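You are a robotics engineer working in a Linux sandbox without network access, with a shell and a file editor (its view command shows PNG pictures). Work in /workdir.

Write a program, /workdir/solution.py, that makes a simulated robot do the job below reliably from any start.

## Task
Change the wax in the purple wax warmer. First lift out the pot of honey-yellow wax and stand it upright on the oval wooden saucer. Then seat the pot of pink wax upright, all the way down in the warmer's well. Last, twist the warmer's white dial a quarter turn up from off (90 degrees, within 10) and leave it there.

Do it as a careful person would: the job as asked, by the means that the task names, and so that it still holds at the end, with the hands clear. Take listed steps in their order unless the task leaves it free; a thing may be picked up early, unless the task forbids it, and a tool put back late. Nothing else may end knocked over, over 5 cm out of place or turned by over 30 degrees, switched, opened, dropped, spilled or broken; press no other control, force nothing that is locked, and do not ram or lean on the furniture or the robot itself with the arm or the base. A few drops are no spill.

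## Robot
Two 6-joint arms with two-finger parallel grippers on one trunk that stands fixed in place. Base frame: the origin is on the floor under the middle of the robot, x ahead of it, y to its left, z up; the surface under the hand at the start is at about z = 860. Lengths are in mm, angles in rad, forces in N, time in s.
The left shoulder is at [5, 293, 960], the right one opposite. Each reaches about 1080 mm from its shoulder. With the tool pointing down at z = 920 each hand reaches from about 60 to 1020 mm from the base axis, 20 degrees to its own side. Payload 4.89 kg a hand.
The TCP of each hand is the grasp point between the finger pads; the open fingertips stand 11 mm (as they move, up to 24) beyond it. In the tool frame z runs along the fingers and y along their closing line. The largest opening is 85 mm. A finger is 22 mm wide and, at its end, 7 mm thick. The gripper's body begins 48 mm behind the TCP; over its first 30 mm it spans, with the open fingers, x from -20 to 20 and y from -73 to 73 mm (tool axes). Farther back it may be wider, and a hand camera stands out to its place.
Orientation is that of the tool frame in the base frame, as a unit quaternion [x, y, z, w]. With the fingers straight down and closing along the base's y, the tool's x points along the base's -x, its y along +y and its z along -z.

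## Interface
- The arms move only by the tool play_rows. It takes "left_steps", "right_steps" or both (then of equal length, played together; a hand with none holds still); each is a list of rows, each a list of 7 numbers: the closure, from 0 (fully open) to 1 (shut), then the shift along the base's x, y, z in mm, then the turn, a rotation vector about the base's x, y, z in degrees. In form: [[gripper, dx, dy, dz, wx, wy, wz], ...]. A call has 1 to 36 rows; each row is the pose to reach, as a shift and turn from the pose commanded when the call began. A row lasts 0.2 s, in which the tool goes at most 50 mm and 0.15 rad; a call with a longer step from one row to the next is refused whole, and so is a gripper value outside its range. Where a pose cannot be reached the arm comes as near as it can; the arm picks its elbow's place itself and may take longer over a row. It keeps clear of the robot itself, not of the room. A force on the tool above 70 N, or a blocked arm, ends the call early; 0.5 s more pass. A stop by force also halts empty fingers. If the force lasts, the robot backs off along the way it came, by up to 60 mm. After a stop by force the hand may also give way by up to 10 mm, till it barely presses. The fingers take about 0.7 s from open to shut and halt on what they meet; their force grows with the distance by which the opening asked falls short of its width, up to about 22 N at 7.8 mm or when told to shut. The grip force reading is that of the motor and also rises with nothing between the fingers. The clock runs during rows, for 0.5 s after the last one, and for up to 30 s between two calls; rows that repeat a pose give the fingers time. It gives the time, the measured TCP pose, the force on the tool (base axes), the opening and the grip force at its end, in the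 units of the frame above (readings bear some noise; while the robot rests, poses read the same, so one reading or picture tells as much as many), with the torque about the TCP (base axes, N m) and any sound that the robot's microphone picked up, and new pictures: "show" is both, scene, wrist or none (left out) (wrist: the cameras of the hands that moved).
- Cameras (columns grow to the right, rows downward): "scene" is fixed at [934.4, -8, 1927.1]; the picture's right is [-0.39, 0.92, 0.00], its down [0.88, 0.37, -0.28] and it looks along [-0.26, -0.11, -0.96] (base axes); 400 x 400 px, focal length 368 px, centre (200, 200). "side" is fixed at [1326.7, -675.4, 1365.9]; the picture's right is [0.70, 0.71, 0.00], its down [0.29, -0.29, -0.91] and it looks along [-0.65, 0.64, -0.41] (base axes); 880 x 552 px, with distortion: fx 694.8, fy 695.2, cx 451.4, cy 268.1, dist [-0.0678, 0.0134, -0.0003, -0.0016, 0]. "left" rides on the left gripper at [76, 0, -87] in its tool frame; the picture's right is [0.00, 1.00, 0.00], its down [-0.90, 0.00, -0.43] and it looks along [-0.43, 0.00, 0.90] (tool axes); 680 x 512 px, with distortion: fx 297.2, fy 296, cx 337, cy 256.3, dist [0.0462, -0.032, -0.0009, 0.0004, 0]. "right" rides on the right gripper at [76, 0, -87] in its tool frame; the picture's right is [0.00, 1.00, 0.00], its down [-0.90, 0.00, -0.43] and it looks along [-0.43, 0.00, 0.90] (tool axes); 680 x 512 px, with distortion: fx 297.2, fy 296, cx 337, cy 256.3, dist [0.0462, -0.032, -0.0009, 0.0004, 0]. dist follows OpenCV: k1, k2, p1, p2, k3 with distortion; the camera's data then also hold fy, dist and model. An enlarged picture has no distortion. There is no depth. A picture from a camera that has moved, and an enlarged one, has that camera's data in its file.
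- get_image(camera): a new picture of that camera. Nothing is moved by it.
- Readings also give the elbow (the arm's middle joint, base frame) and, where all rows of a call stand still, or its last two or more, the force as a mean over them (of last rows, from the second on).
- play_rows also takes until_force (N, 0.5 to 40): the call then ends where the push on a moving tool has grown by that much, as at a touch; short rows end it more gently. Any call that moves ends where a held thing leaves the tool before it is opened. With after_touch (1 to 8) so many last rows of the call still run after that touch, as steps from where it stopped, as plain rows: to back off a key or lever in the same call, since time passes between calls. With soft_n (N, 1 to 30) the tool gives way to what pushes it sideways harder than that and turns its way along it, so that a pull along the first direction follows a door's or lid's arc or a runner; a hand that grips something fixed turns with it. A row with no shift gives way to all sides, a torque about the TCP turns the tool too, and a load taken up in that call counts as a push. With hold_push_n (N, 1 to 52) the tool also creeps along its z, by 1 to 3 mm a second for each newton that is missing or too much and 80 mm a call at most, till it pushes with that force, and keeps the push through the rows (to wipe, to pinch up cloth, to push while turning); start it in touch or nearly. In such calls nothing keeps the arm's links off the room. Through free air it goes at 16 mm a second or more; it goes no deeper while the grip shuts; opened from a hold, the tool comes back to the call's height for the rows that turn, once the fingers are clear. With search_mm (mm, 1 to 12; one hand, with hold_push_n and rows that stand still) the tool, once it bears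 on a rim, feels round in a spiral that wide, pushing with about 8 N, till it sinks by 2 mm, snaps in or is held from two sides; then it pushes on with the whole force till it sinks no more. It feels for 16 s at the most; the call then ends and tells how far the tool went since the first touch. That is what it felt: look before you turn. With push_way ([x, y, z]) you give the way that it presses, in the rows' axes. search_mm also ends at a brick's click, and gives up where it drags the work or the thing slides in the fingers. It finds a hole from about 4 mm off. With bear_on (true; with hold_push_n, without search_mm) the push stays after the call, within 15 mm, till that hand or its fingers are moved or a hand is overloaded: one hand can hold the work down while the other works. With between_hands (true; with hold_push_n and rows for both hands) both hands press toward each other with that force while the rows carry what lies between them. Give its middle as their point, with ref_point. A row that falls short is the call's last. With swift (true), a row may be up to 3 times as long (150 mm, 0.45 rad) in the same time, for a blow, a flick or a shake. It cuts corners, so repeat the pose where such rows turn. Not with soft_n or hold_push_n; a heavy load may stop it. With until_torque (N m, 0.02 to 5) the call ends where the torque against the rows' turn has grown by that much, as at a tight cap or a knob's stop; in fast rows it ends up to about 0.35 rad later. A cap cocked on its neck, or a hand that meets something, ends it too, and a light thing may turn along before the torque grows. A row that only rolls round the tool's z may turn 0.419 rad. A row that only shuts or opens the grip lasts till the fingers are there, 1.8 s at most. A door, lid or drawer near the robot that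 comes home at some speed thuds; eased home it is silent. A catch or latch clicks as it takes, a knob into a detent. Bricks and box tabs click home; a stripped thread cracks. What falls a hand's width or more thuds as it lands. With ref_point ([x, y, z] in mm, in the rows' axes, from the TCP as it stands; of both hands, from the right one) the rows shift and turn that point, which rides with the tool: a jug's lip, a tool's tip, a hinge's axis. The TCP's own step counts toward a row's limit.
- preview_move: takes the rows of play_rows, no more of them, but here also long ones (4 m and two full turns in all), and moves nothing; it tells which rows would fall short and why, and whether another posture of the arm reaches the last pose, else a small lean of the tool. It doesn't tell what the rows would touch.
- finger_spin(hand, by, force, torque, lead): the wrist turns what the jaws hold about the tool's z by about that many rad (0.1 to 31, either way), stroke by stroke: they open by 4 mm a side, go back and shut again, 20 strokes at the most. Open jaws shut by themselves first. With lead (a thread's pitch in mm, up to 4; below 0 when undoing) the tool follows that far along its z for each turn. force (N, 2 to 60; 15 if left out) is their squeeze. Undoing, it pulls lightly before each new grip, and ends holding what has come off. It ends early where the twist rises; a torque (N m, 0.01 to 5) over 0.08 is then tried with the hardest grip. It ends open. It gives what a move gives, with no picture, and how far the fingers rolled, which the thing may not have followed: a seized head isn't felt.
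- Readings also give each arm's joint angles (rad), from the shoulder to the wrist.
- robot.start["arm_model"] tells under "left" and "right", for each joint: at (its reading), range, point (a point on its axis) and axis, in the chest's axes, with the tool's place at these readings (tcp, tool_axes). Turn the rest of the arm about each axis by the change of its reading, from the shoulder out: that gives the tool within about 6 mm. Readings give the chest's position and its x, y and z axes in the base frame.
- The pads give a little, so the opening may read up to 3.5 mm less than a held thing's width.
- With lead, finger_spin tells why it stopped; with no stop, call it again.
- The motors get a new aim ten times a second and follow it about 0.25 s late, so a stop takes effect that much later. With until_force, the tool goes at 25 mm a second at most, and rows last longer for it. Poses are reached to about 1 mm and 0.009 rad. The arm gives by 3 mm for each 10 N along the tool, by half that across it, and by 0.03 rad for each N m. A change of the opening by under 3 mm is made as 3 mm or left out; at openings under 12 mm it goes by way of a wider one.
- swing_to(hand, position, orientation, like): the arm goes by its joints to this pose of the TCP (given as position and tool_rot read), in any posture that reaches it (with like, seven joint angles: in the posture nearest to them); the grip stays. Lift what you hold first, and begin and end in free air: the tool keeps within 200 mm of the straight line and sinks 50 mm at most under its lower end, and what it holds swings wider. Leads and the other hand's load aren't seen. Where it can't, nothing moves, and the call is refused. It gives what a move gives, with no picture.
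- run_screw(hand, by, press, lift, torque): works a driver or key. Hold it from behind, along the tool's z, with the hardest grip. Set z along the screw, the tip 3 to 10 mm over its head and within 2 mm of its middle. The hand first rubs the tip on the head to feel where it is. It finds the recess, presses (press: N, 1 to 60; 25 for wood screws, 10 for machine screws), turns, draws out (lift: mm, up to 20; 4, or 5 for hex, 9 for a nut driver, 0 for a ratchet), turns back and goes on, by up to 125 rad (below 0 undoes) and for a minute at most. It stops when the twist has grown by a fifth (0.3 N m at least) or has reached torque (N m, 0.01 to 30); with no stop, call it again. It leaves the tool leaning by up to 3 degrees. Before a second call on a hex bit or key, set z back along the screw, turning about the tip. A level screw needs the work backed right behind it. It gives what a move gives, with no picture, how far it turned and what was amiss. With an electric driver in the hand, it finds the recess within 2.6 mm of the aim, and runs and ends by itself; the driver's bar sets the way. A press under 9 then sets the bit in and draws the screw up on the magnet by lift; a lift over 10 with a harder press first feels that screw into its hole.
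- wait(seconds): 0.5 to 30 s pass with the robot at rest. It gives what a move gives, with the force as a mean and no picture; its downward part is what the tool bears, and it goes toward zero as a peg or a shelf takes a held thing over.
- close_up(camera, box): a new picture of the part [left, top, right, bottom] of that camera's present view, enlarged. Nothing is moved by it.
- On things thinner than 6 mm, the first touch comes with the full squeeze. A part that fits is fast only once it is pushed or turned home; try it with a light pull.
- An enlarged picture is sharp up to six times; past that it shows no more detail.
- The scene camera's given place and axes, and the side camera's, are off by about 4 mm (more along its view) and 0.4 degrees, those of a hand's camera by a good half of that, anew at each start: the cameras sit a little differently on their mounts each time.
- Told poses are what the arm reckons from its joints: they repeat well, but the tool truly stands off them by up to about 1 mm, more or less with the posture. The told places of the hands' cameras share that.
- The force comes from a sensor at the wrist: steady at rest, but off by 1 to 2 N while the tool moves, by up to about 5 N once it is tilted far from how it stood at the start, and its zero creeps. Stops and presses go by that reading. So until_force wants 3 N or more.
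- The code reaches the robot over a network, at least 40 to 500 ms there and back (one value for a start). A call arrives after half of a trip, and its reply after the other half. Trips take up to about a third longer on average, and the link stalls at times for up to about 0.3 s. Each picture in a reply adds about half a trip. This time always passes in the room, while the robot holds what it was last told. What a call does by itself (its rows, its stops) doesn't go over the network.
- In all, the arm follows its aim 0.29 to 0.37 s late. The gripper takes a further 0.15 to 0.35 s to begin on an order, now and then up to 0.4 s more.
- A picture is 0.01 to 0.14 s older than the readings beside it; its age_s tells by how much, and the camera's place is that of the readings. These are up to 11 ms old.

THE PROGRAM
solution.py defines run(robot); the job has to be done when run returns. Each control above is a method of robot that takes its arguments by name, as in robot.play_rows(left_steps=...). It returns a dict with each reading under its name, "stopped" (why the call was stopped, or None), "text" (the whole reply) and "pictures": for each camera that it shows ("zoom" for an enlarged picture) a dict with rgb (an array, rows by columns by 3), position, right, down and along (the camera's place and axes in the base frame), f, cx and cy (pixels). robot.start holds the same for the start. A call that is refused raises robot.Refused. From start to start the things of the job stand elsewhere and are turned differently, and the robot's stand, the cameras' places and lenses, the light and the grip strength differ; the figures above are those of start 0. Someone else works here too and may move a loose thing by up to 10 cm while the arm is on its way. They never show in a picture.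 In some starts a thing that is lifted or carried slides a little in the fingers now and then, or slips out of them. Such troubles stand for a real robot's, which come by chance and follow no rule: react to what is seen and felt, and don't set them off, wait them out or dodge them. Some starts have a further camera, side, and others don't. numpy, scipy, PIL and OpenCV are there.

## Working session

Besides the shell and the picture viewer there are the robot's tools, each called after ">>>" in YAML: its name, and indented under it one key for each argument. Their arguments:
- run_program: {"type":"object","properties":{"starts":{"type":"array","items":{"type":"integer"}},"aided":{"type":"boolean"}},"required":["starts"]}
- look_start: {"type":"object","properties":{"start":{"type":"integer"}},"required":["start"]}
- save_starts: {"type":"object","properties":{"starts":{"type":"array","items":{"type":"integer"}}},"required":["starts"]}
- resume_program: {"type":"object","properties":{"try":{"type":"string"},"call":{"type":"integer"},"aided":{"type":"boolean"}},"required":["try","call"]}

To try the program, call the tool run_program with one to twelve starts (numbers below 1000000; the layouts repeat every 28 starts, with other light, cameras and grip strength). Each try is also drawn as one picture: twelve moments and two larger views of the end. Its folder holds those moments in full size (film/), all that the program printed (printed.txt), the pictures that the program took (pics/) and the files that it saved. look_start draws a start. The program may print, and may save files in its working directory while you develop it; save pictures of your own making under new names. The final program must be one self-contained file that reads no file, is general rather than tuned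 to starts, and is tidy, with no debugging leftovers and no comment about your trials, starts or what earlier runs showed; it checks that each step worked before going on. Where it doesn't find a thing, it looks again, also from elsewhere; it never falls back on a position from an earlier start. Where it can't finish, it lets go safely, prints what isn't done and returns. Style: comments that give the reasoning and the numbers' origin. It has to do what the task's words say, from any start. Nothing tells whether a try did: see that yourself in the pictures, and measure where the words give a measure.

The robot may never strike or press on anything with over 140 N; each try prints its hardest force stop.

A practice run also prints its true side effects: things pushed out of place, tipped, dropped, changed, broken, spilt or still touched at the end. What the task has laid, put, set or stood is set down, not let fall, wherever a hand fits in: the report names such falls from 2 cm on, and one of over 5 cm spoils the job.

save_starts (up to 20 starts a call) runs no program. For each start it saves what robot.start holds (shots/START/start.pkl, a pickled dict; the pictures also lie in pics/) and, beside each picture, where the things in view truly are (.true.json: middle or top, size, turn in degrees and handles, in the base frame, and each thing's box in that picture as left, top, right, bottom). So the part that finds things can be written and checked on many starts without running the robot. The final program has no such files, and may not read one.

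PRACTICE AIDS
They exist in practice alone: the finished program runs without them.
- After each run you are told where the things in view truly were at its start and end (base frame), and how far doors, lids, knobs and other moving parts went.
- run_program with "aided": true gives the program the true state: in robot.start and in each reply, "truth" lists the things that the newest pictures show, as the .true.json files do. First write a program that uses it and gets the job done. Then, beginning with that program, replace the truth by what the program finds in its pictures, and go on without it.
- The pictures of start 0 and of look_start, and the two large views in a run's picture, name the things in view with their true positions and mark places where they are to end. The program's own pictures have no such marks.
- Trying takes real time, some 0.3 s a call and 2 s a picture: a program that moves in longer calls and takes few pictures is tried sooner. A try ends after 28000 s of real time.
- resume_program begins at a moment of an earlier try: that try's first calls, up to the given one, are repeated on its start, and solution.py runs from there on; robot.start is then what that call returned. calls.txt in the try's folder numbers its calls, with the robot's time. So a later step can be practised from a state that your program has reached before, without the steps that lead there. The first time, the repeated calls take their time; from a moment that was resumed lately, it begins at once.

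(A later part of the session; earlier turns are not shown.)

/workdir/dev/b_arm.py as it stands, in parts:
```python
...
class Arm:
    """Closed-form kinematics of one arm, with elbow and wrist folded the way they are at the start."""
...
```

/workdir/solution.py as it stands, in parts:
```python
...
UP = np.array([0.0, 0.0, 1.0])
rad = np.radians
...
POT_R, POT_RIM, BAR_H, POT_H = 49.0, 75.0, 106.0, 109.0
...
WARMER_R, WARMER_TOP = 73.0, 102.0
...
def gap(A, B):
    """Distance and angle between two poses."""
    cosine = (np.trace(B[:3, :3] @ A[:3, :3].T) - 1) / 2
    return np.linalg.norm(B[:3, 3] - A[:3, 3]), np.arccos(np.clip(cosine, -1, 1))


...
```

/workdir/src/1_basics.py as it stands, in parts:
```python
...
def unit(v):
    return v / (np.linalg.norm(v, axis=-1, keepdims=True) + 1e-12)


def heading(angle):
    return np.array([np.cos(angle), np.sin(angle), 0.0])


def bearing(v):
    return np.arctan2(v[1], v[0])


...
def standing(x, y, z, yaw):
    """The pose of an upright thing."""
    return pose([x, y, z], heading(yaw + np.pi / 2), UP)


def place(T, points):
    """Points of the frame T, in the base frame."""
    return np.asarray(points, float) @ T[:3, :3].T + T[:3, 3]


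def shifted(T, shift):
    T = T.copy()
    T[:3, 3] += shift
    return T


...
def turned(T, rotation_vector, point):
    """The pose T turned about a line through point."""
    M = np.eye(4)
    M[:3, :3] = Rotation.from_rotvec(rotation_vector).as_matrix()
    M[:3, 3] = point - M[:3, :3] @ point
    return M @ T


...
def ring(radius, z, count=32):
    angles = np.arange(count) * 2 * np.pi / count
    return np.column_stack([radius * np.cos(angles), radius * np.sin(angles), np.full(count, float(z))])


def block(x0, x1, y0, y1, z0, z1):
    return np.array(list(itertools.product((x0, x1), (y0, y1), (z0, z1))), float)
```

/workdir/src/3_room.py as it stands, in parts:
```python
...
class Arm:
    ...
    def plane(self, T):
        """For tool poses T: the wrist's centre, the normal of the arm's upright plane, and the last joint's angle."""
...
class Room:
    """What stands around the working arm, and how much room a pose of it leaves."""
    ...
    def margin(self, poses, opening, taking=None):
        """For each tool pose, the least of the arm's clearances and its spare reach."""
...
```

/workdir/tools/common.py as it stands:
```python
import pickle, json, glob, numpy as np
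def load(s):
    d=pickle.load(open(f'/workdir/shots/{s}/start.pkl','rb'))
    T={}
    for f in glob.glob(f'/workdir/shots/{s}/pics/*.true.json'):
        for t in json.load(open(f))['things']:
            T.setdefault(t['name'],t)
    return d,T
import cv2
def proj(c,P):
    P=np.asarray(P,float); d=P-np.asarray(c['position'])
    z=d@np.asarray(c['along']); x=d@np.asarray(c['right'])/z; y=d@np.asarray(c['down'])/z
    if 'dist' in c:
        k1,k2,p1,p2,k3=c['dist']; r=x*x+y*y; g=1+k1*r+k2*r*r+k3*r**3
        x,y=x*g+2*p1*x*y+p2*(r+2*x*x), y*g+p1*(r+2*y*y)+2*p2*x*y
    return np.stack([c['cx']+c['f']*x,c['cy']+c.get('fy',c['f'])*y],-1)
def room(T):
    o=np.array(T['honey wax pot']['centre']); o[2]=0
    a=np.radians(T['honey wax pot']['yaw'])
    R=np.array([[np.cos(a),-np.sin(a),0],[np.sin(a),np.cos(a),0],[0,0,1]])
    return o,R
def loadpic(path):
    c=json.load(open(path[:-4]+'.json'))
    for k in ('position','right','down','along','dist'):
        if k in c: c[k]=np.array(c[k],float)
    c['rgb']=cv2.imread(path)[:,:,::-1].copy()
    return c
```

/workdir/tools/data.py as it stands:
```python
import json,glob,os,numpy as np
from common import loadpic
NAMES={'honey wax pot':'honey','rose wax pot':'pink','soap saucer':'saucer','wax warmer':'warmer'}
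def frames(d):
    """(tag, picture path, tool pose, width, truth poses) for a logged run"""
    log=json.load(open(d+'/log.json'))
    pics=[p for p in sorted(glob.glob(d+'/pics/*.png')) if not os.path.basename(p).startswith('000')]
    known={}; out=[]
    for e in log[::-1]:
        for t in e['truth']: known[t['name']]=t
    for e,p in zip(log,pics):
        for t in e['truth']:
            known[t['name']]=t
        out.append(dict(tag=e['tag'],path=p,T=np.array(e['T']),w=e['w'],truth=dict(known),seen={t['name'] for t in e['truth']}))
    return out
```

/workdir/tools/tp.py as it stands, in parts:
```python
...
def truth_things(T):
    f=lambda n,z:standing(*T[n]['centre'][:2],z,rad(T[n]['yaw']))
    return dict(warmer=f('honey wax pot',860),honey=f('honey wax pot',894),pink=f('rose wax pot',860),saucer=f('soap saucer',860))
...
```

View /tmp/a.png

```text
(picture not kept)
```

```bash
cd /workdir; cat > src/2_vision.py <<'E'
# ------------------------------------------------------------------------------------------------------ seeing

class View:
    """A picture without distortion or colour cast, its camera, and the shades in which the things stand out."""

    def __init__(self, picture, camera_shift=0.0):
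        self.eye = np.array(picture['position'], float) + camera_shift
        self.axes = np.array([picture[axis] for axis in ('right', 'down', 'along')], float)
        self.focal = np.array([picture['f'], picture.get('fy', picture['f'])], float)
        self.centre = np.array([picture['cx'], picture['cy']]) - 0.5        # OpenCV counts from a pixel's middle
        rgb = np.ascontiguousarray(picture['rgb'], np.uint8)
        self.size = np.array(rgb.shape[1::-1])
        if picture.get('dist') is not None:
            lens = np.vstack([np.column_stack([np.diag(self.focal), self.centre]), [0, 0, 1]])
            maps = cv2.initUndistortRectifyMap(lens, np.array(picture['dist'], float), None, lens,
                                               rgb.shape[1::-1], cv2.CV_32FC1)
            rgb = cv2.remap(rgb, *maps, cv2.INTER_LINEAR, borderMode=cv2.BORDER_REPLICATE)
        rgb = cv2.GaussianBlur(rgb.astype(np.float32), (0, 0), 0.6)
        # Counter, wall and floor are grey, so the nearly grey pixels show the colour cast.
        some = rgb[::6, ::6].reshape(-1, 3) + 1
        grey = some[(some.min(1) > 0.7 * some.max(1)) & (some.min(1) > 50)]
        if len(grey) > 100:
            rgb *= np.median(grey.mean(1, keepdims=True) / grey, axis=0)
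        self.hsv = cv2.cvtColor(rgb, cv2.COLOR_RGB2HSV)
        # Each shade is high on its part and lower around it, by about 1 at a clear edge. Logarithms and ratios make
        # that hold in any light; the 25 keeps the grain of dark pixels down.
        r, g, b = cv2.split(rgb)
        low, high = np.minimum(np.minimum(r, g), b) + 25, np.maximum(np.maximum(r, g), b) + 25
        self.shades = {
            'white': 2 * np.log(low), 'metal': 5 * np.log(low), 'wax': -2 * np.log(low), 'black': -2 * np.log(high),
            'purple': 5 * (b - g) / high, 'lining': 5 * (np.minimum(g, r) - b) / high, 'wood': 5 * (r - b) / high,
            'red': 5 * (r - np.maximum(g, b)) / high,
        }

    def depth(self, P):
        return (P - self.eye) @ self.axes[2]

    def pixels(self, P):
        Q = (P - self.eye) @ self.axes.T
        return self.centre + self.focal * Q[..., :2] / np.maximum(Q[..., 2:], 1)

    def shows(self, P):
        uv = self.pixels(P)
        return np.all((uv >= 2) & (uv < self.size - 3), axis=-1) & (self.depth(P) > 30)

    def sample(self, shade, uv):
        return cv2.remap(self.shades[shade], uv.astype(np.float32), None, cv2.INTER_LINEAR,
                         borderMode=cv2.BORDER_REPLICATE)


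def wire(a, b):
    """A straight piece of the bail, which lies in the pot's xz plane."""
    a, b, y = np.array(a, float), np.array(b, float), np.array([0.0, 1.0, 0.0])
    section = ring(2.6, 0, 8)[:, :2] @ np.array([unit(np.cross(b - a, y)), y])
    return np.vstack([a + section, b + section])


def dial_ring(radius, y):
    return ring(radius, y, 16)[:, [0, 2, 1]] + DIAL_HEIGHT * UP


# A shape is a set of convex parts: their corner points, their shade, and the parts that hide or join their outline.
# The measures are those at which the outlines lie best on close pictures of the things.
Part = namedtuple('Part', 'points shade neighbours', defaults=((),))
BAIL = {
    'bar': Part(wire(BAR - (35, 0, 0), BAR + (35, 0, 0)), 'black'),
    'leg': Part(wire((-47, 0, POT_RIM), (-41, 0, 101)), 'black'),
    'other leg': Part(wire((47, 0, POT_RIM), (41, 0, 101)), 'black'),
}
POT_TOP = {**BAIL, 'mouth': Part(ring(47, POT_RIM), 'wax', tuple(BAIL))}
WHOLE_POT = {**POT_TOP, 'collar': Part(ring(52, POT_RIM - 2), None),
             'body': Part(np.vstack([ring(47, 2), ring(48.6, POT_RIM - 4)]), 'metal', ('collar',))}
WARMER_FRONT = {
    'body': Part(np.vstack([ring(WARMER_RADIUS, 4), ring(69.5, 99.5), ring(61.5, WARMER_TOP)]), 'purple',
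                 ('panel', 'dial')),
    'panel': Part(block(-42, 42, -82.7, -55, 11.5, 88.5), 'purple', ('body', 'dial')),
    'dial': Part(np.vstack([dial_ring(13.7, PANEL_FACE - 0.5), dial_ring(12, DIAL_FACE + 0.5)]), 'white'),
}
SHAPES = {
    'honey': POT_TOP, 'pink': POT_TOP,
    'warmer': {**WARMER_FRONT, 'well': Part(ring(52, 99), 'lining')},
    'saucer': {'top': Part(ring(1, 10, 64) * (67, 47, 1), 'wood')},
}
OPEN_FINGERS = {
    **{('finger', s): Part(block(11, 11, s * 44.1, s * 49.4, -27, -4), 'white') for s in (-1, 1)},
    **{('pad', s): Part(np.vstack([block(11, 11, s * 42.5, s * 44.1, -26, 7),
                                   block(-10.2, -10.2, s * 42.5, s * 44.1, -26, 10.5)]), 'black') for s in (-1, 1)},
}

# How far a fit may move a thing from its guess: mm along, and rad about, the base's x, y and z.
STANDING = np.array([20, 20, 1, 0.004, 0.004, 0.5])
FREE = np.array([20, 20, 20, 0.15, 0.15, 0.2])

# The share of its outline that a thing has on edges of the picture. Look-alikes get about half at the most.
FOUND, SURE = 0.5, 0.7
Sighting = namedtuple('Sighting', 'pose score')


def best_of(sightings):
    return max(sightings, key=lambda sighting: sighting.score, default=Sighting(None, 0.0))


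def hull(view, P):
    """Those of a convex part's points that make its outline in the picture, in their order."""
    return P[cv2.convexHull(view.pixels(P).astype(np.float32), returnPoints=False)[:, 0]]


def within(uv, corners, grown):
    """Which pixels lie in the convex polygon, grown by so many pixels."""
    outward = unit((np.roll(corners, -1, axis=0) - corners)[:, ::-1] * (1, -1))
    return np.all(uv @ outward.T - np.sum(corners * outward, 1) < grown, axis=1)


def outline(view, shape, T, covers):
    """For each visible part: its shade, points 3.5 mm apart on its outline, and their outward way in the picture."""
    hulls = {name: hull(view, place(T, part.points)) for name, part in shape.items()}
    edges = []
    for name, part in shape.items():
        corners = hulls[name]
        sides = np.roll(corners, -1, axis=0) - corners
        ends = np.r_[0, np.cumsum(np.linalg.norm(sides, axis=1))]
        marks = np.arange(1.75, ends[-1], 3.5)
        k = np.searchsorted(ends, marks) - 1
        P = corners[k] + unit(sides[k]) * (marks - ends[k])[:, None]
        uv, seen = view.pixels(P), view.shows(P)
        outward = unit((view.pixels(P + unit(sides[k])) - uv)[:, ::-1] * (1, -1))
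        for other in part.neighbours:
            seen &= ~within(uv, view.pixels(hulls[other]), 1.5)
        for cover in covers:
            seen &= ~within(uv, cover, 3)
        if part.shade and seen.any():
            edges.append((part.shade, P[seen], outward[seen]))
    return edges


def nearest_edges(view, shade, P, outward, reach):
    """How far outside each point the picture's best edge within reach lies (pixels), and its strength (0 to 1)."""
    step = max(0.5, reach / 12)
    count = np.ceil(reach / step) + 2
    offsets = np.arange(-count, count + 1) * step
    profile = view.sample(shade, view.pixels(P)[:, None] + outward[:, None] * offsets[:, None])
    drop = profile[:, :-4] + profile[:, 1:-3] - profile[:, 3:-1] - profile[:, 4:]
    if shade == 'metal':        # it can be lighter or darker than what is behind it
        drop = np.abs(drop)
    offsets = offsets[2:-2]
    appeal = np.sqrt(np.maximum(drop, 0)) * (1 - 0.5 * (offsets / offsets[-1]) ** 2)
    best = np.argmax(appeal[:, 1:-1], axis=1) + 1
    before, peak, after = (drop[np.arange(len(P)), best + k] for k in (-1, 0, 1))
    vertex = np.clip((after - before) / np.maximum(4 * peak - 2 * before - 2 * after, 1e-6), -1, 1)
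    return offsets[best] + step * vertex, np.clip(peak, 0, 1)


def fit(view, shape, guess, covers, leeway, doubt):
    """The pose within about leeway mm of guess at which the shape's outline lies on the picture's edges."""
    T, moved = guess, np.zeros(6)
    middle = np.vstack([part.points for part in shape.values()]).mean(0)
    distance = view.depth(place(T, middle))
    if distance < 50:
        return Sighting(T, 0.0)
    scale = view.focal[0] / distance
    # Gauss-Newton steps, with the edges looked for ever nearer and stray ones weighed down.
    for reach in np.maximum(scale * np.array([leeway, leeway, leeway / 2, leeway / 4, 1.5, 1.5, 1.5]), 2.5):
        edges = outline(view, shape, T, covers)
        if sum(len(P) for _, P, _ in edges) < 25:
            return Sighting(T, 0.0)
        P, outward = (np.vstack([edge[k] for edge in edges]) for k in (1, 2))
        offset, strength = np.hstack([nearest_edges(view, *edge, reach) for edge in edges])
        flat = (view.pixels(P) - view.centre) / view.focal
        pull = np.column_stack([outward, -np.sum(outward * flat, 1)]) @ view.axes
        pull *= view.focal[0] / view.depth(P)[:, None]
        pivot = place(T, middle)
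        slopes, step = np.hstack([pull, np.cross(P - pivot, pull)]), np.zeros(6)
        for softness in (reach, reach / 2, reach / 4):
            weighted = slopes.T * 0.2 * strength ** 2 / (1 + ((offset - slopes @ step) / softness) ** 2) ** 2
            step = np.linalg.solve(weighted @ slopes + np.diag(doubt ** -2.0), weighted @ offset - moved / doubt ** 2)
        T = shifted(turned(T, step[3:], pivot), step[:3])
        moved += step
    on_edge = np.abs(offset - slopes @ step) < max(1.0, 0.8 * scale)
    return Sighting(T, np.mean(on_edge * np.minimum(2 * strength, 1)))


def track(view, shape, guess, covers, doubt=STANDING):
    """The best fit from guess and from places around it, for a thing that is known to within some 25 mm."""
    best = fit(view, shape, guess, covers, 6, doubt)
    for radius in (10, 22):
        if best.score < 0.85:
            best = best_of([best, *(fit(view, shape, shifted(guess, shift), covers, 9, doubt)
                                    for shift in ring(radius, 0, 6))])
    return best


# Hue and its spread (degrees), least and most saturation, and the height and area of the coloured patch.
COLOURS = {
    'honey': (33, 9, 0.55, 1.0, POT_RIM, 6900),
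    'pink': (346, 12, 0.24, 0.65, POT_RIM, 6900),
    'warmer': (265, 18, 0.2, 1.0, 80, 20000),
    'saucer': (39, 10, 0.16, 0.55, SEATS['saucer'], 9900),
}


def spots(view, name, floor):
    """Poses on the level floor, the likeliest first, under patches that have a thing's colour and about its size."""
    hue, spread, palest, richest, height, area = COLOURS[name]
    h, s, v = cv2.split(view.hsv)
    coloured = (np.abs((h - hue + 180) % 360 - 180) < spread) & (s > palest) & (s < richest) & (v > 20)
    # A plan, in cells of 4 mm, of all that the arms can reach.
    cell, corner = 4.0, np.array([100.0, -1200.0, floor + height])
    grid = corner + cell * np.stack(np.meshgrid(np.arange(330), np.arange(600), 0), axis=-1)[:, :, 0]
    plan = cv2.remap(coloured.astype(np.uint8), view.pixels(grid).astype(np.float32), None, cv2.INTER_NEAREST)
    plan = cv2.morphologyEx(plan & (view.depth(grid) > 30), cv2.MORPH_OPEN, np.ones((2, 2), np.uint8), anchor=(0, 0))
    plan = cv2.morphologyEx(plan, cv2.MORPH_CLOSE, np.ones((5, 5), np.uint8))       # bridges the bail
    found = []
    for contour in cv2.findContours(plan, cv2.RETR_EXTERNAL, cv2.CHAIN_APPROX_SIMPLE)[0]:
        m = cv2.moments(cv2.convexHull(contour))
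        share = m['m00'] * cell ** 2 / area
        if 0.2 < share < 3:
            x, y = corner[:2] + cell * np.array([m['m10'], m['m01']]) / m['m00']
            found.append((abs(np.log(share)), standing(x, y, floor, 0)))
    return [T for _, T in sorted(found, key=lambda spot: spot[0])[:3]]


def search(view, name, guesses, covers, doubt=STANDING):
    """The best fit at the given places, whatever the thing's heading. Pots and saucer look the same turned round."""
    turns, leeway = {'warmer': (range(0, 360, 20), 16), 'saucer': (range(0, 180, 45), 10)}.get(
        name, (range(0, 180, 20), 10))
    return best_of(fit(view, SHAPES[name], turned(T, rad(angle) * T[:3, 2], T[:3, 3]), covers, leeway, doubt)
                   for T in guesses for angle in turns)


def hand_parts(T, opening):
    """The palm and the fingers as convex parts, for what they hide from the hand's camera."""
    half = opening / 2
    tip = FINGERTIP + 1 - 13 * (opening / WIDE_OPEN) ** 3       # the fingers swing back as they open
    parts = [block(-38, 38, -42, 42, -80, -66)]
    for s in (-1, 1):
        parts += [block(-12, 12, s * half, s * (half + 9), tip - 40, tip),
                  block(-8, 8, s * half, s * (half + 16), tip - 40, tip - 8),
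                  np.vstack([block(-15, 15, s * half, s * (half + 28), tip - 60, tip - 46),
                             block(-20, 20, s * 10, s * 62, -75, -66)])]
    return [place(T, part) for part in parts]


def pot_parts(T, lowest):
    """What a pot hides, as convex parts; below the height lowest it is itself hidden."""
    body = place(T, np.vstack([ring(POT_RADIUS, 0), ring(POT_RADIUS + 1, POT_RIM)]))
    body[:, 2] = np.maximum(body[:, 2], lowest)
    return [body, *(place(T, part.points) for part in BAIL.values())]


def silhouettes(view, parts):
    return [view.pixels(hull(view, part)) for part in parts if view.depth(part).max() > 30]


def mount_error(view, tool):
    """How far the hand's camera sits from its told place (tool axes), going by where it sees the open fingers."""
    doubt = np.array([5, 5, 5, 1e-4, 1e-4, 1e-4])
    T, score = best_of(fit(view, OPEN_FINGERS, shifted(tool, tool[:3, :3] @ shift), [], 2, doubt)
                       for shift in itertools.product((-3, 0, 3), repeat=3))
    return (tool - T)[:3, 3] @ tool[:3, :3] if score > SURE else np.zeros(3)


def dial_reading(view, warmer):
    """The angle of the dial's red mark, from the warmer's left (off) through straight up; None if it isn't seen."""
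    left, up = np.meshgrid(*[np.arange(-13, 13.1, 0.25)] * 2)
    face = place(warmer, np.stack([-left, np.full_like(left, DIAL_FACE), DIAL_HEIGHT + up], axis=-1))
    red = view.sample('red', view.pixels(face)) * (np.hypot(left, up) < 13)
    # The mark is a bar of 9 by 2 mm. Its direction doesn't depend on just where the dial's middle is.
    weight = np.maximum(red - red.max() / 2, 0).ravel()
    if red.max() < 0.3 or not view.shows(face).all():
        return None
    points = np.array([left.ravel(), up.ravel()])
    middle = np.average(points, axis=1, weights=weight)
    (short, long), axes = np.linalg.eigh(np.cov(points, aweights=weight))
    if long < 4 * short or abs(middle @ axes[:, 0]) > 3:
        return None
    return bearing(axes[:, 1] * np.sign(middle @ axes[:, 1]))
E
cat > tools/sv.py <<'E'
import sys,os,time; sys.path.insert(0,'/workdir/tools')
from common import *
from data import *
for p in os.environ.get('PARTS','1_basics 2_vision 3_room 4_plan').split(): exec(compile(open(f'/workdir/src/{p}.py').read(),p,'exec'))
def tool_pose(reply, side):
    T = np.eye(4); T[:3, :3] = Rotation.from_quat(reply[side + '_tool_rot']).as_matrix(); T[:3, 3] = reply[side + '_position']; return T
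def truth_poses(tr):
    o={}
    for n,k in NAMES.items():
        t=tr.get(n)
        if not t: continue
        if k=='warmer': o[k]=shifted(standing(*t['centre'][:2],860,rad(t['yaw'])),5*heading(rad(t['yaw']+90)))
        else: o[k]=standing(*t['centre'][:2],860 if k=='saucer' else t['foot_top_z'][0],rad(t['yaw']))
    t=tr.get('wax warmer well')
    if t: o['warmer']=standing(*t['top'][:2],860,rad(t['yaw']))
    return o
def draw(pic,view,edgesets,box=340):
    rgb=cv2.cvtColor(view.hsv,cv2.COLOR_HSV2BGR); scale=2
    im=cv2.resize(np.clip(rgb,0,255).astype(np.uint8),None,fx=scale,fy=scale,interpolation=cv2.INTER_CUBIC)
    allp=[]
    for edges in edgesets:
        for shade,P,n in edges:
            for p,m in zip((view.pixels(P)+.5)*scale-.5,n):
                cv2.circle(im,(int(round(p[0])),int(round(p[1]))),1,(0,255,0),-1); allp.append(p)
    if allp:
        allp=np.array(allp); c=(allp.min(0)+allp.max(0))/2; h=max((allp.max(0)-allp.min(0)).max()/2+20,60)
    else: c=np.array(im.shape[1::-1])/2; h=c.max()
    M=np.array([[box/2/h,0,box/2-c[0]*box/2/h],[0,box/2/h,box/2-c[1]*box/2/h]])
    return cv2.warpAffine(im,M,(box,box),flags=cv2.INTER_AREA)
def sheet(ims,cols,path='/tmp/a.png'):
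    while len(ims)%cols: ims.append(ims[0]*0)
    cv2.imwrite(path,np.vstack([np.hstack(ims[i:i+cols]) for i in range(0,len(ims),cols)]))
E
cat > /tmp/t2.py <<'E'
exec(open('/workdir/tools/sv.py').read())
for d in sorted(glob.glob('runs/00[56]_*')):
    s=int(d.split('start')[1]); st,_=load(s); side='left' if s==10 else 'right'
    e=mount_error(View(st['pictures'][side]),tool_pose(st,side))
    out=d[5:]+' '+str(e.round(1))
    for f in frames(d):
        if f['tag'] in('dial far','dial pre','dial open','end'):
            c=loadpic(f['path']); v=View(c,f['T'][:3,:3]@e); th=truth_poses(f['truth'])
            cov=silhouettes(v,hand_parts(f['T'],f['w'])+pot_parts(th['pink'],965))
            r=track(v,WARMER_FRONT,shifted(th['warmer'],[3,-2,0]),cov,np.array([20,20,1,.004,.004,.03]))
            a=dial_reading(v,r.pose); now=f['truth']['wax warmer dial']['now']
            de=place(np.linalg.inv(th['warmer'])@r.pose,[0,-95,38])-[0,-95,38]
            out+='\n   %-9s s%.2f %s yaw %.1f dial %.1f err %s'%(f['tag'],r.score,de.round(1),np.degrees(gap(r.pose,th['warmer'])[1]),now,None if a is None else round(np.degrees(a)-now,1))
    print(out)
E
python /tmp/t2.py
```

```text
005_start1 [0.4 0.7 3. ]
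   dial far  s0.99 [1.1 0.8 0. ] yaw 0.3 dial 0.0 err -0.2
   dial pre  s0.91 [ 1.   0.9 -0.2] yaw 0.2 dial 0.0 err 0.1
   dial open s0.91 [-1.5  1.7 -0.1] yaw 1.1 dial 45.0 err 0.1
   dial pre  s0.87 [-0.8  1.4 -0.3] yaw 0.0 dial 45.0 err 0.2
   dial open s0.89 [ 0.6  1.8 -0.3] yaw 0.4 dial 90.0 err -0.1
   end       s0.95 [ 0.8  1.8 -0. ] yaw 0.2 dial 90.0 err 0.6
005_start10 [-0.6 -1.2  0.6]
   dial far  s0.87 [2.2 0.9 0. ] yaw 0.1 dial 0.0 err -0.6
   dial pre  s0.80 [2.  0.8 0.2] yaw 0.2 dial 0.0 err -0.5
   dial open s0.80 [ 1.7  1.8 -0.1] yaw 0.2 dial 46.5 err 0.1
   dial pre  s0.81 [1.7 1.5 0.2] yaw 0.1 dial 46.5 err -0.0
   dial open s0.77 [ 1.3  1.3 -0.2] yaw 0.3 dial 91.4 err -0.1
   end       s0.88 [ 0.6  3.  -0.9] yaw 0.6 dial 91.4 err 0.3
005_start11 [ 2.5  0.1 -2.5]
   dial far  s0.95 [1.4 0.5 0.4] yaw 0.2 dial 0.0 err 0.7
   dial pre  s0.92 [ 1.4  1.6 -0.1] yaw 0.3 dial 0.0 err 0.8
   dial open s0.94 [ 0.2  0.5 -0.2] yaw 0.1 dial 45.1 err 0.4
   dial pre  s0.94 [ 1.1  0.8 -0.2] yaw 0.4 dial 45.1 err -0.3
   dial open s0.94 [-1.1  0.8 -0.2] yaw 0.0 dial 90.5 err 0.5
   end       s0.96 [-0.7  0.   0.2] yaw 0.7 dial 90.5 err 1.7
005_start2 [ 1.1 -0.3  0.6]
   dial far  s0.94 [ 0.4 -0.6 -0.2] yaw 0.3 dial 0.0 err 1.1
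   dial pre  s0.82 [0.5 0.1 0.1] yaw 0.7 dial 0.0 err 0.4
   dial open s0.77 [-1.   0.7  0.4] yaw 0.4 dial 45.4 err 0.0
   dial pre  s0.79 [ 0.2  1.6 -0.2] yaw 0.5 dial 45.4 err -0.2
   dial open s0.79 [-1.5 -0.1  0.5] yaw 0.5 dial 90.6 err -0.5
   end       s0.98 [-2.4  0.6 -0.2] yaw 0.0 dial 90.6 err 1.3
005_start22 [1.8 0.1 3.6]
005_start3 [ 2.4 -0.1  4.3]
   dial far  s0.96 [0.1 1.  0.3] yaw 0.4 dial 0.0 err 0.3
   dial pre  s0.86 [0.3 1.5 0. ] yaw 0.2 dial 0.0 err 0.1
   dial open s0.84 [-1.5  0.8  0.1] yaw 0.4 dial 45.5 err -0.1
   dial pre  s0.85 [-0.6  1.1  0.1] yaw 0.3 dial 45.5 err -0.3
   dial open s0.87 [-1.6  1.3 -0. ] yaw 0.2 dial 90.7 err -0.2
   end       s0.96 [-1.5  0.9  0.2] yaw 0.2 dial 90.7 err 1.2
005_start5 [-2.5  1.4  1.7]
   dial far  s0.92 [ 0.9 -0.9 -0.4] yaw 0.3 dial 0.0 err 0.9
   dial pre  s0.96 [ 0.4 -1.1 -0.3] yaw 0.3 dial 0.0 err 0.3
   dial open s0.94 [-0.3 -0.6 -0.3] yaw 0.3 dial 45.1 err 0.5
   dial pre  s0.98 [ 0.4 -0.7 -0.3] yaw 0.1 dial 45.1 err -0.0
   dial open s1.00 [-0.8 -0.6 -0.3] yaw 0.1 dial 89.6 err 0.5
   end       s0.95 [-0.5 -0.5 -0.5] yaw 0.4 dial 89.6 err -0.1
005_start7 [1.6 0.4 4.5]
   dial far  s0.97 [0.9 1.8 0. ] yaw 0.2 dial 0.0 err 0.3
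   dial pre  s0.93 [ 0.5  2.  -0.3] yaw 0.6 dial 0.0 err 0.1
   dial open s0.93 [-0.4  0.4 -0.5] yaw 0.7 dial 45.5 err 0.2
   dial pre  s0.95 [ 0.7  1.7 -0.4] yaw 0.6 dial 45.5 err -0.0
   dial open s0.92 [-2.1  0.3 -0.5] yaw 0.1 dial 90.5 err -0.2
   end       s0.89 [-2.   0.3 -0.7] yaw 0.1 dial 90.5 err 0.2
006_start11 [ 2.5  0.1 -2.5]
006_start22 [1.8 0.1 3.6]
```

```bash
cd /workdir; cat > /tmp/t3.py <<'E'
exec(open('/workdir/tools/tp.py').read().split("if __name__")[0])
for s in range(28):
    d,T=load(s); th=truth_things(T)
    o='%2d warmer %s yaw %4.0f'%(s,th['warmer'][:2,3],np.degrees(bearing(th['warmer'][:3,0])))
    for side,other in(('right','left'),('left','right')):
        A=Arm(d,side); o+=' | %s %s'%(side,[int(np.linalg.norm((th[n][:3,3]-A.shoulder)[:2])) for n in('warmer','pink','saucer')])
        room=Room(dict(th),A,Arm(d,other),tool_pose(d,other))
        o+=' home %.0f'%room.margin([tool_pose(d,side)],85)[0]
    print(o)
E
python /tmp/t3.py; grep -h "until\|touch\|push" runs/005_start1/printed.txt | head; sed -n 1,40p runs/005_start1/printed.txt
```

```text
 0 warmer [1032. -113.] yaw  -45 | right [1019, 771, 522] home 81 | left [1108, 1060, 783] home 56
 1 warmer [ 997. -148.] yaw  -45 | right [975, 682, 436] home 98 | left [1095, 1071, 829] home 110
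 2 warmer [1068. -148.] yaw  -45 | right [1043, 857, 523] home 90 | left [1156, 1053, 861] home 99
 3 warmer [1032. -184.] yaw  -45 | right [1000, 785, 699] home 93 | left [1144, 1034, 1074] home 122
 4 warmer [1068. -148.] yaw  -45 | right [1044, 840, 486] home 50 | left [1156, 1067, 831] home 109
 5 warmer [1032. -113.] yaw  -45 | right [1019, 818, 599] home 71 | left [1108, 981, 964] home 52
 6 warmer [1032. -113.] yaw  -45 | right [1019, 731, 585] home 95 | left [1108, 1129, 900] home 61
 7 warmer [1032. -113.] yaw  -45 | right [1019, 851, 607] home 62 | left [1108, 1032, 851] home 53
 8 warmer [1068. -148.] yaw  -45 | right [1043, 849, 470] home 86 | left [1156, 1139, 836] home 118
 9 warmer [ 997. -148.] yaw  -45 | right [975, 752, 596] home 72 | left [1095, 1075, 1052] home 105
10 warmer [810. 700.] yaw   -0 | right [1347, 1022, 848] home 156 | left [800, 764, 420] home 45
11 warmer [1032. -113.] yaw  -45 | right [1019, 633, 716] home 54 | left [1108, 845, 1126] home 100
12 warmer [ 997. -148.] yaw  -45 | right [975, 626, 528] home 69 | left [1095, 1041, 784] home 118
13 warmer [ 997. -148.] yaw  -45 | right [975, 821, 508] home 90 | left [1095, 1227, 820] home 44
14 warmer [1032. -113.] yaw  -45 | right [1019, 851, 659] home 72 | left [1108, 1058, 1093] home 56
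15 warmer [1032. -184.] yaw  -45 | right [1000, 758, 494] home 52 | left [1144, 1211, 849] home 105
16 warmer [1032. -113.] yaw  -45 | right [1019, 702, 579] home 109 | left [1108, 1109, 849] home 97
17 warmer [1032. -184.] yaw  -45 | right [1000, 708, 561] home 47 | left [1144, 1029, 1029] home 104
18 warmer [ 997. -148.] yaw  -45 | right [975, 699, 417] home 41 | left [1095, 1143, 696] home 103
19 warmer [ 997. -148.] yaw  -45 | right [975, 647, 404] home 95 | left [1095, 999, 750] home 105
20 warmer [ 997. -148.] yaw  -45 | right [975, 790, 692] home 63 | left [1095, 988, 1084] home 113
21 warmer [ 997. -148.] yaw  -45 | right [975, 761, 685] home 69 | left [1095, 1009, 1136] home 18
22 warmer [1068. -148.] yaw  -45 | right [1043, 662, 466] home 64 | left [1156, 960, 823] home 108
23 warmer [1032. -113.] yaw  -45 | right [1019, 701, 573] home 43 | left [1108, 1097, 744] home 105
24 warmer [1032. -113.] yaw  -45 | right [1019, 816, 567] home 105 | left [1108, 1187, 969] home 61
25 warmer [1032. -113.] yaw  -45 | right [1019, 795, 517] home 58 | left [1108, 1198, 793] home 63
26 warmer [1068. -148.] yaw  -45 | right [1043, 848, 533] home 102 | left [1156, 1262, 919] home 70
27 warmer [ 997. -148.] yaw  -45 | right [975, 686, 476] home 74 | left [1095, 1056, 713] home 104
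zoom warmer honey [997.0, -148.0, 948.0] y-45 t0 saucer [478.0, -296.0, 864.0] y-123 t0 pink [742.0, -406.0, 915.0] y57 t0 dial 0.0
zoom pink dial 0.0
zoom saucer dial 0.0
plan 27 [42. 54.] 1 15
route 66
  t 4.5 n16 pos [ 965.9 -231.5 1098.1] err 0.5 0.004 w 85.0 F [-0.5 -0.1  0.6] 
honey view dial 0.0 warmer [993.0, -152.0, 909.0] y-45 t0
  t 6.3 n5 pos [ 971.9 -182.8 1038.8] err 0.7 0.006 w 26.1 F [-0.4 -0.3  0.5] 
honey pre dial 0.0
  t 9.9 n13 pos [ 997.4 -147.2  999. ] err 1.0 0.008 w 26.1 F [-0.2 -0.5  2.6] 
  t 12.7 n3 pos [ 998.1 -146.7  998.3] err 1.1 0.000 w 5.5 F [-0.2  0.1  0.8] 
honey shut honey [998.0, -148.0, 950.0] y-44 t1 dial 0.0
  t 14.4 n5 pos [ 998.  -147.1 1010.5] err 0.5 0.000 w 5.1 F [-0.3 -0.2 -3.5] 
honey up honey [997.0, -149.0, 962.0] y-44 t1 dial 0.0
  t 17.5 n7 pos [ 998.1 -147.1 1090.5] err 0.5 0.000 w 5.1 F [-0.6  0.2 -3. ] 
honey lifted honey [998.0, -149.0, 1042.0] y-44 t1 dial 0.0
  t 23.1 n24 pos [ 477.7 -294.5 1090.1] err 0.5 0.003 w 5.1 F [-0.2  0.6 -2.7] 
honey over honey [477.0, -297.0, 1042.0] y-29 t1 dial 0.0
  t 24.5 n3 pos [ 478.1 -293.9 1090.8] err 1.0 0.002 w 5.1 F [ 0.1  0.5 -2.8] 
  t 26.6 n7 pos [ 479.6 -292.7  994. ] err 0.6 0.000 w 5.1 F [-0.4  0.7 -2.6] 
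honey low honey [480.0, -294.0, 946.0] y-29 t1 dial 0.0
  t 28.0 n3 pos [ 477.5 -294.8  993.8] err 0.2 0.000 w 5.1 F [-0.4  0.7 -2.6] 
  t 30.6 n11 pos [ 476.1 -295.7  972.5] err 9.3 0.002 w 5.5 F [-0.3  0.7 -2.5] stopped in row 10 (right hand): the force on the tool changed by as much as was asked; the commanded pose now lies on the row's line, as far along as the tool got
honey down honey [476.0, -298.0, 924.0] y-29 t0 dial 0.0
  t 32.4 n3 pos [ 475.7 -296.2  973.1] err 0.9 0.002 w 26.1 F [-0.7  1.1  3.6] 
  t 34.5 n7 pos [ 459.5 -337.8 1012.7] err 0.8 0.003 w 26.1 F [0.2 0.8 0.4] 
  t 36.2 n5 pos [ 468.2 -386.  1073.9] err 0.6 0.003 w 26.1 F [-0.6  0.8  0.2] 
honey released honey [477.0, -297.0, 924.0] y-29 t0 dial 0.0
plan 25 [42. -6.] -1 15
route 41
  t 40.2 n15 pos [ 650.6 -419.5 1060.6] err 0.6 0.002 w 26.1 F [ 0.1 -1.1 -0.2] 
pink view dial 0.0
  t 42.0 n5 pos [ 699.1 -401.7 1005.5] err 0.5 0.005 w 26.1 F [ 0.  -1.1 -0.1] 
pink pre dial 0.0
  t 45.6 n13 pos [ 743.1 -406.   966.2] err 1.1 0.005 w 25.7 F [-1.3 -1.8  2.8] 
  t 47.5 n3 pos [ 743.8 -406.3  964.6] err 1.8 0.006 w 5.5 F [ 0.4 -1.1 -0.2] 
pink shut pink [744.0, -407.0, 915.0] y56 t0 dial 0.0
  t 49.3 n5 pos [ 743.9 -406.1  977. ] err 0.5 0.000 w 5.5 F [ 0.6 -1.1 -3.7] 
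pink up pink [743.0, -407.0, 927.0] y56 t0 dial 0.0
  t 51.7 n8 pos [ 743.9 -406.1 1092.5] err 0.0 0.000 w 5.5 F [ 0.2 -1.  -3.3] 
```

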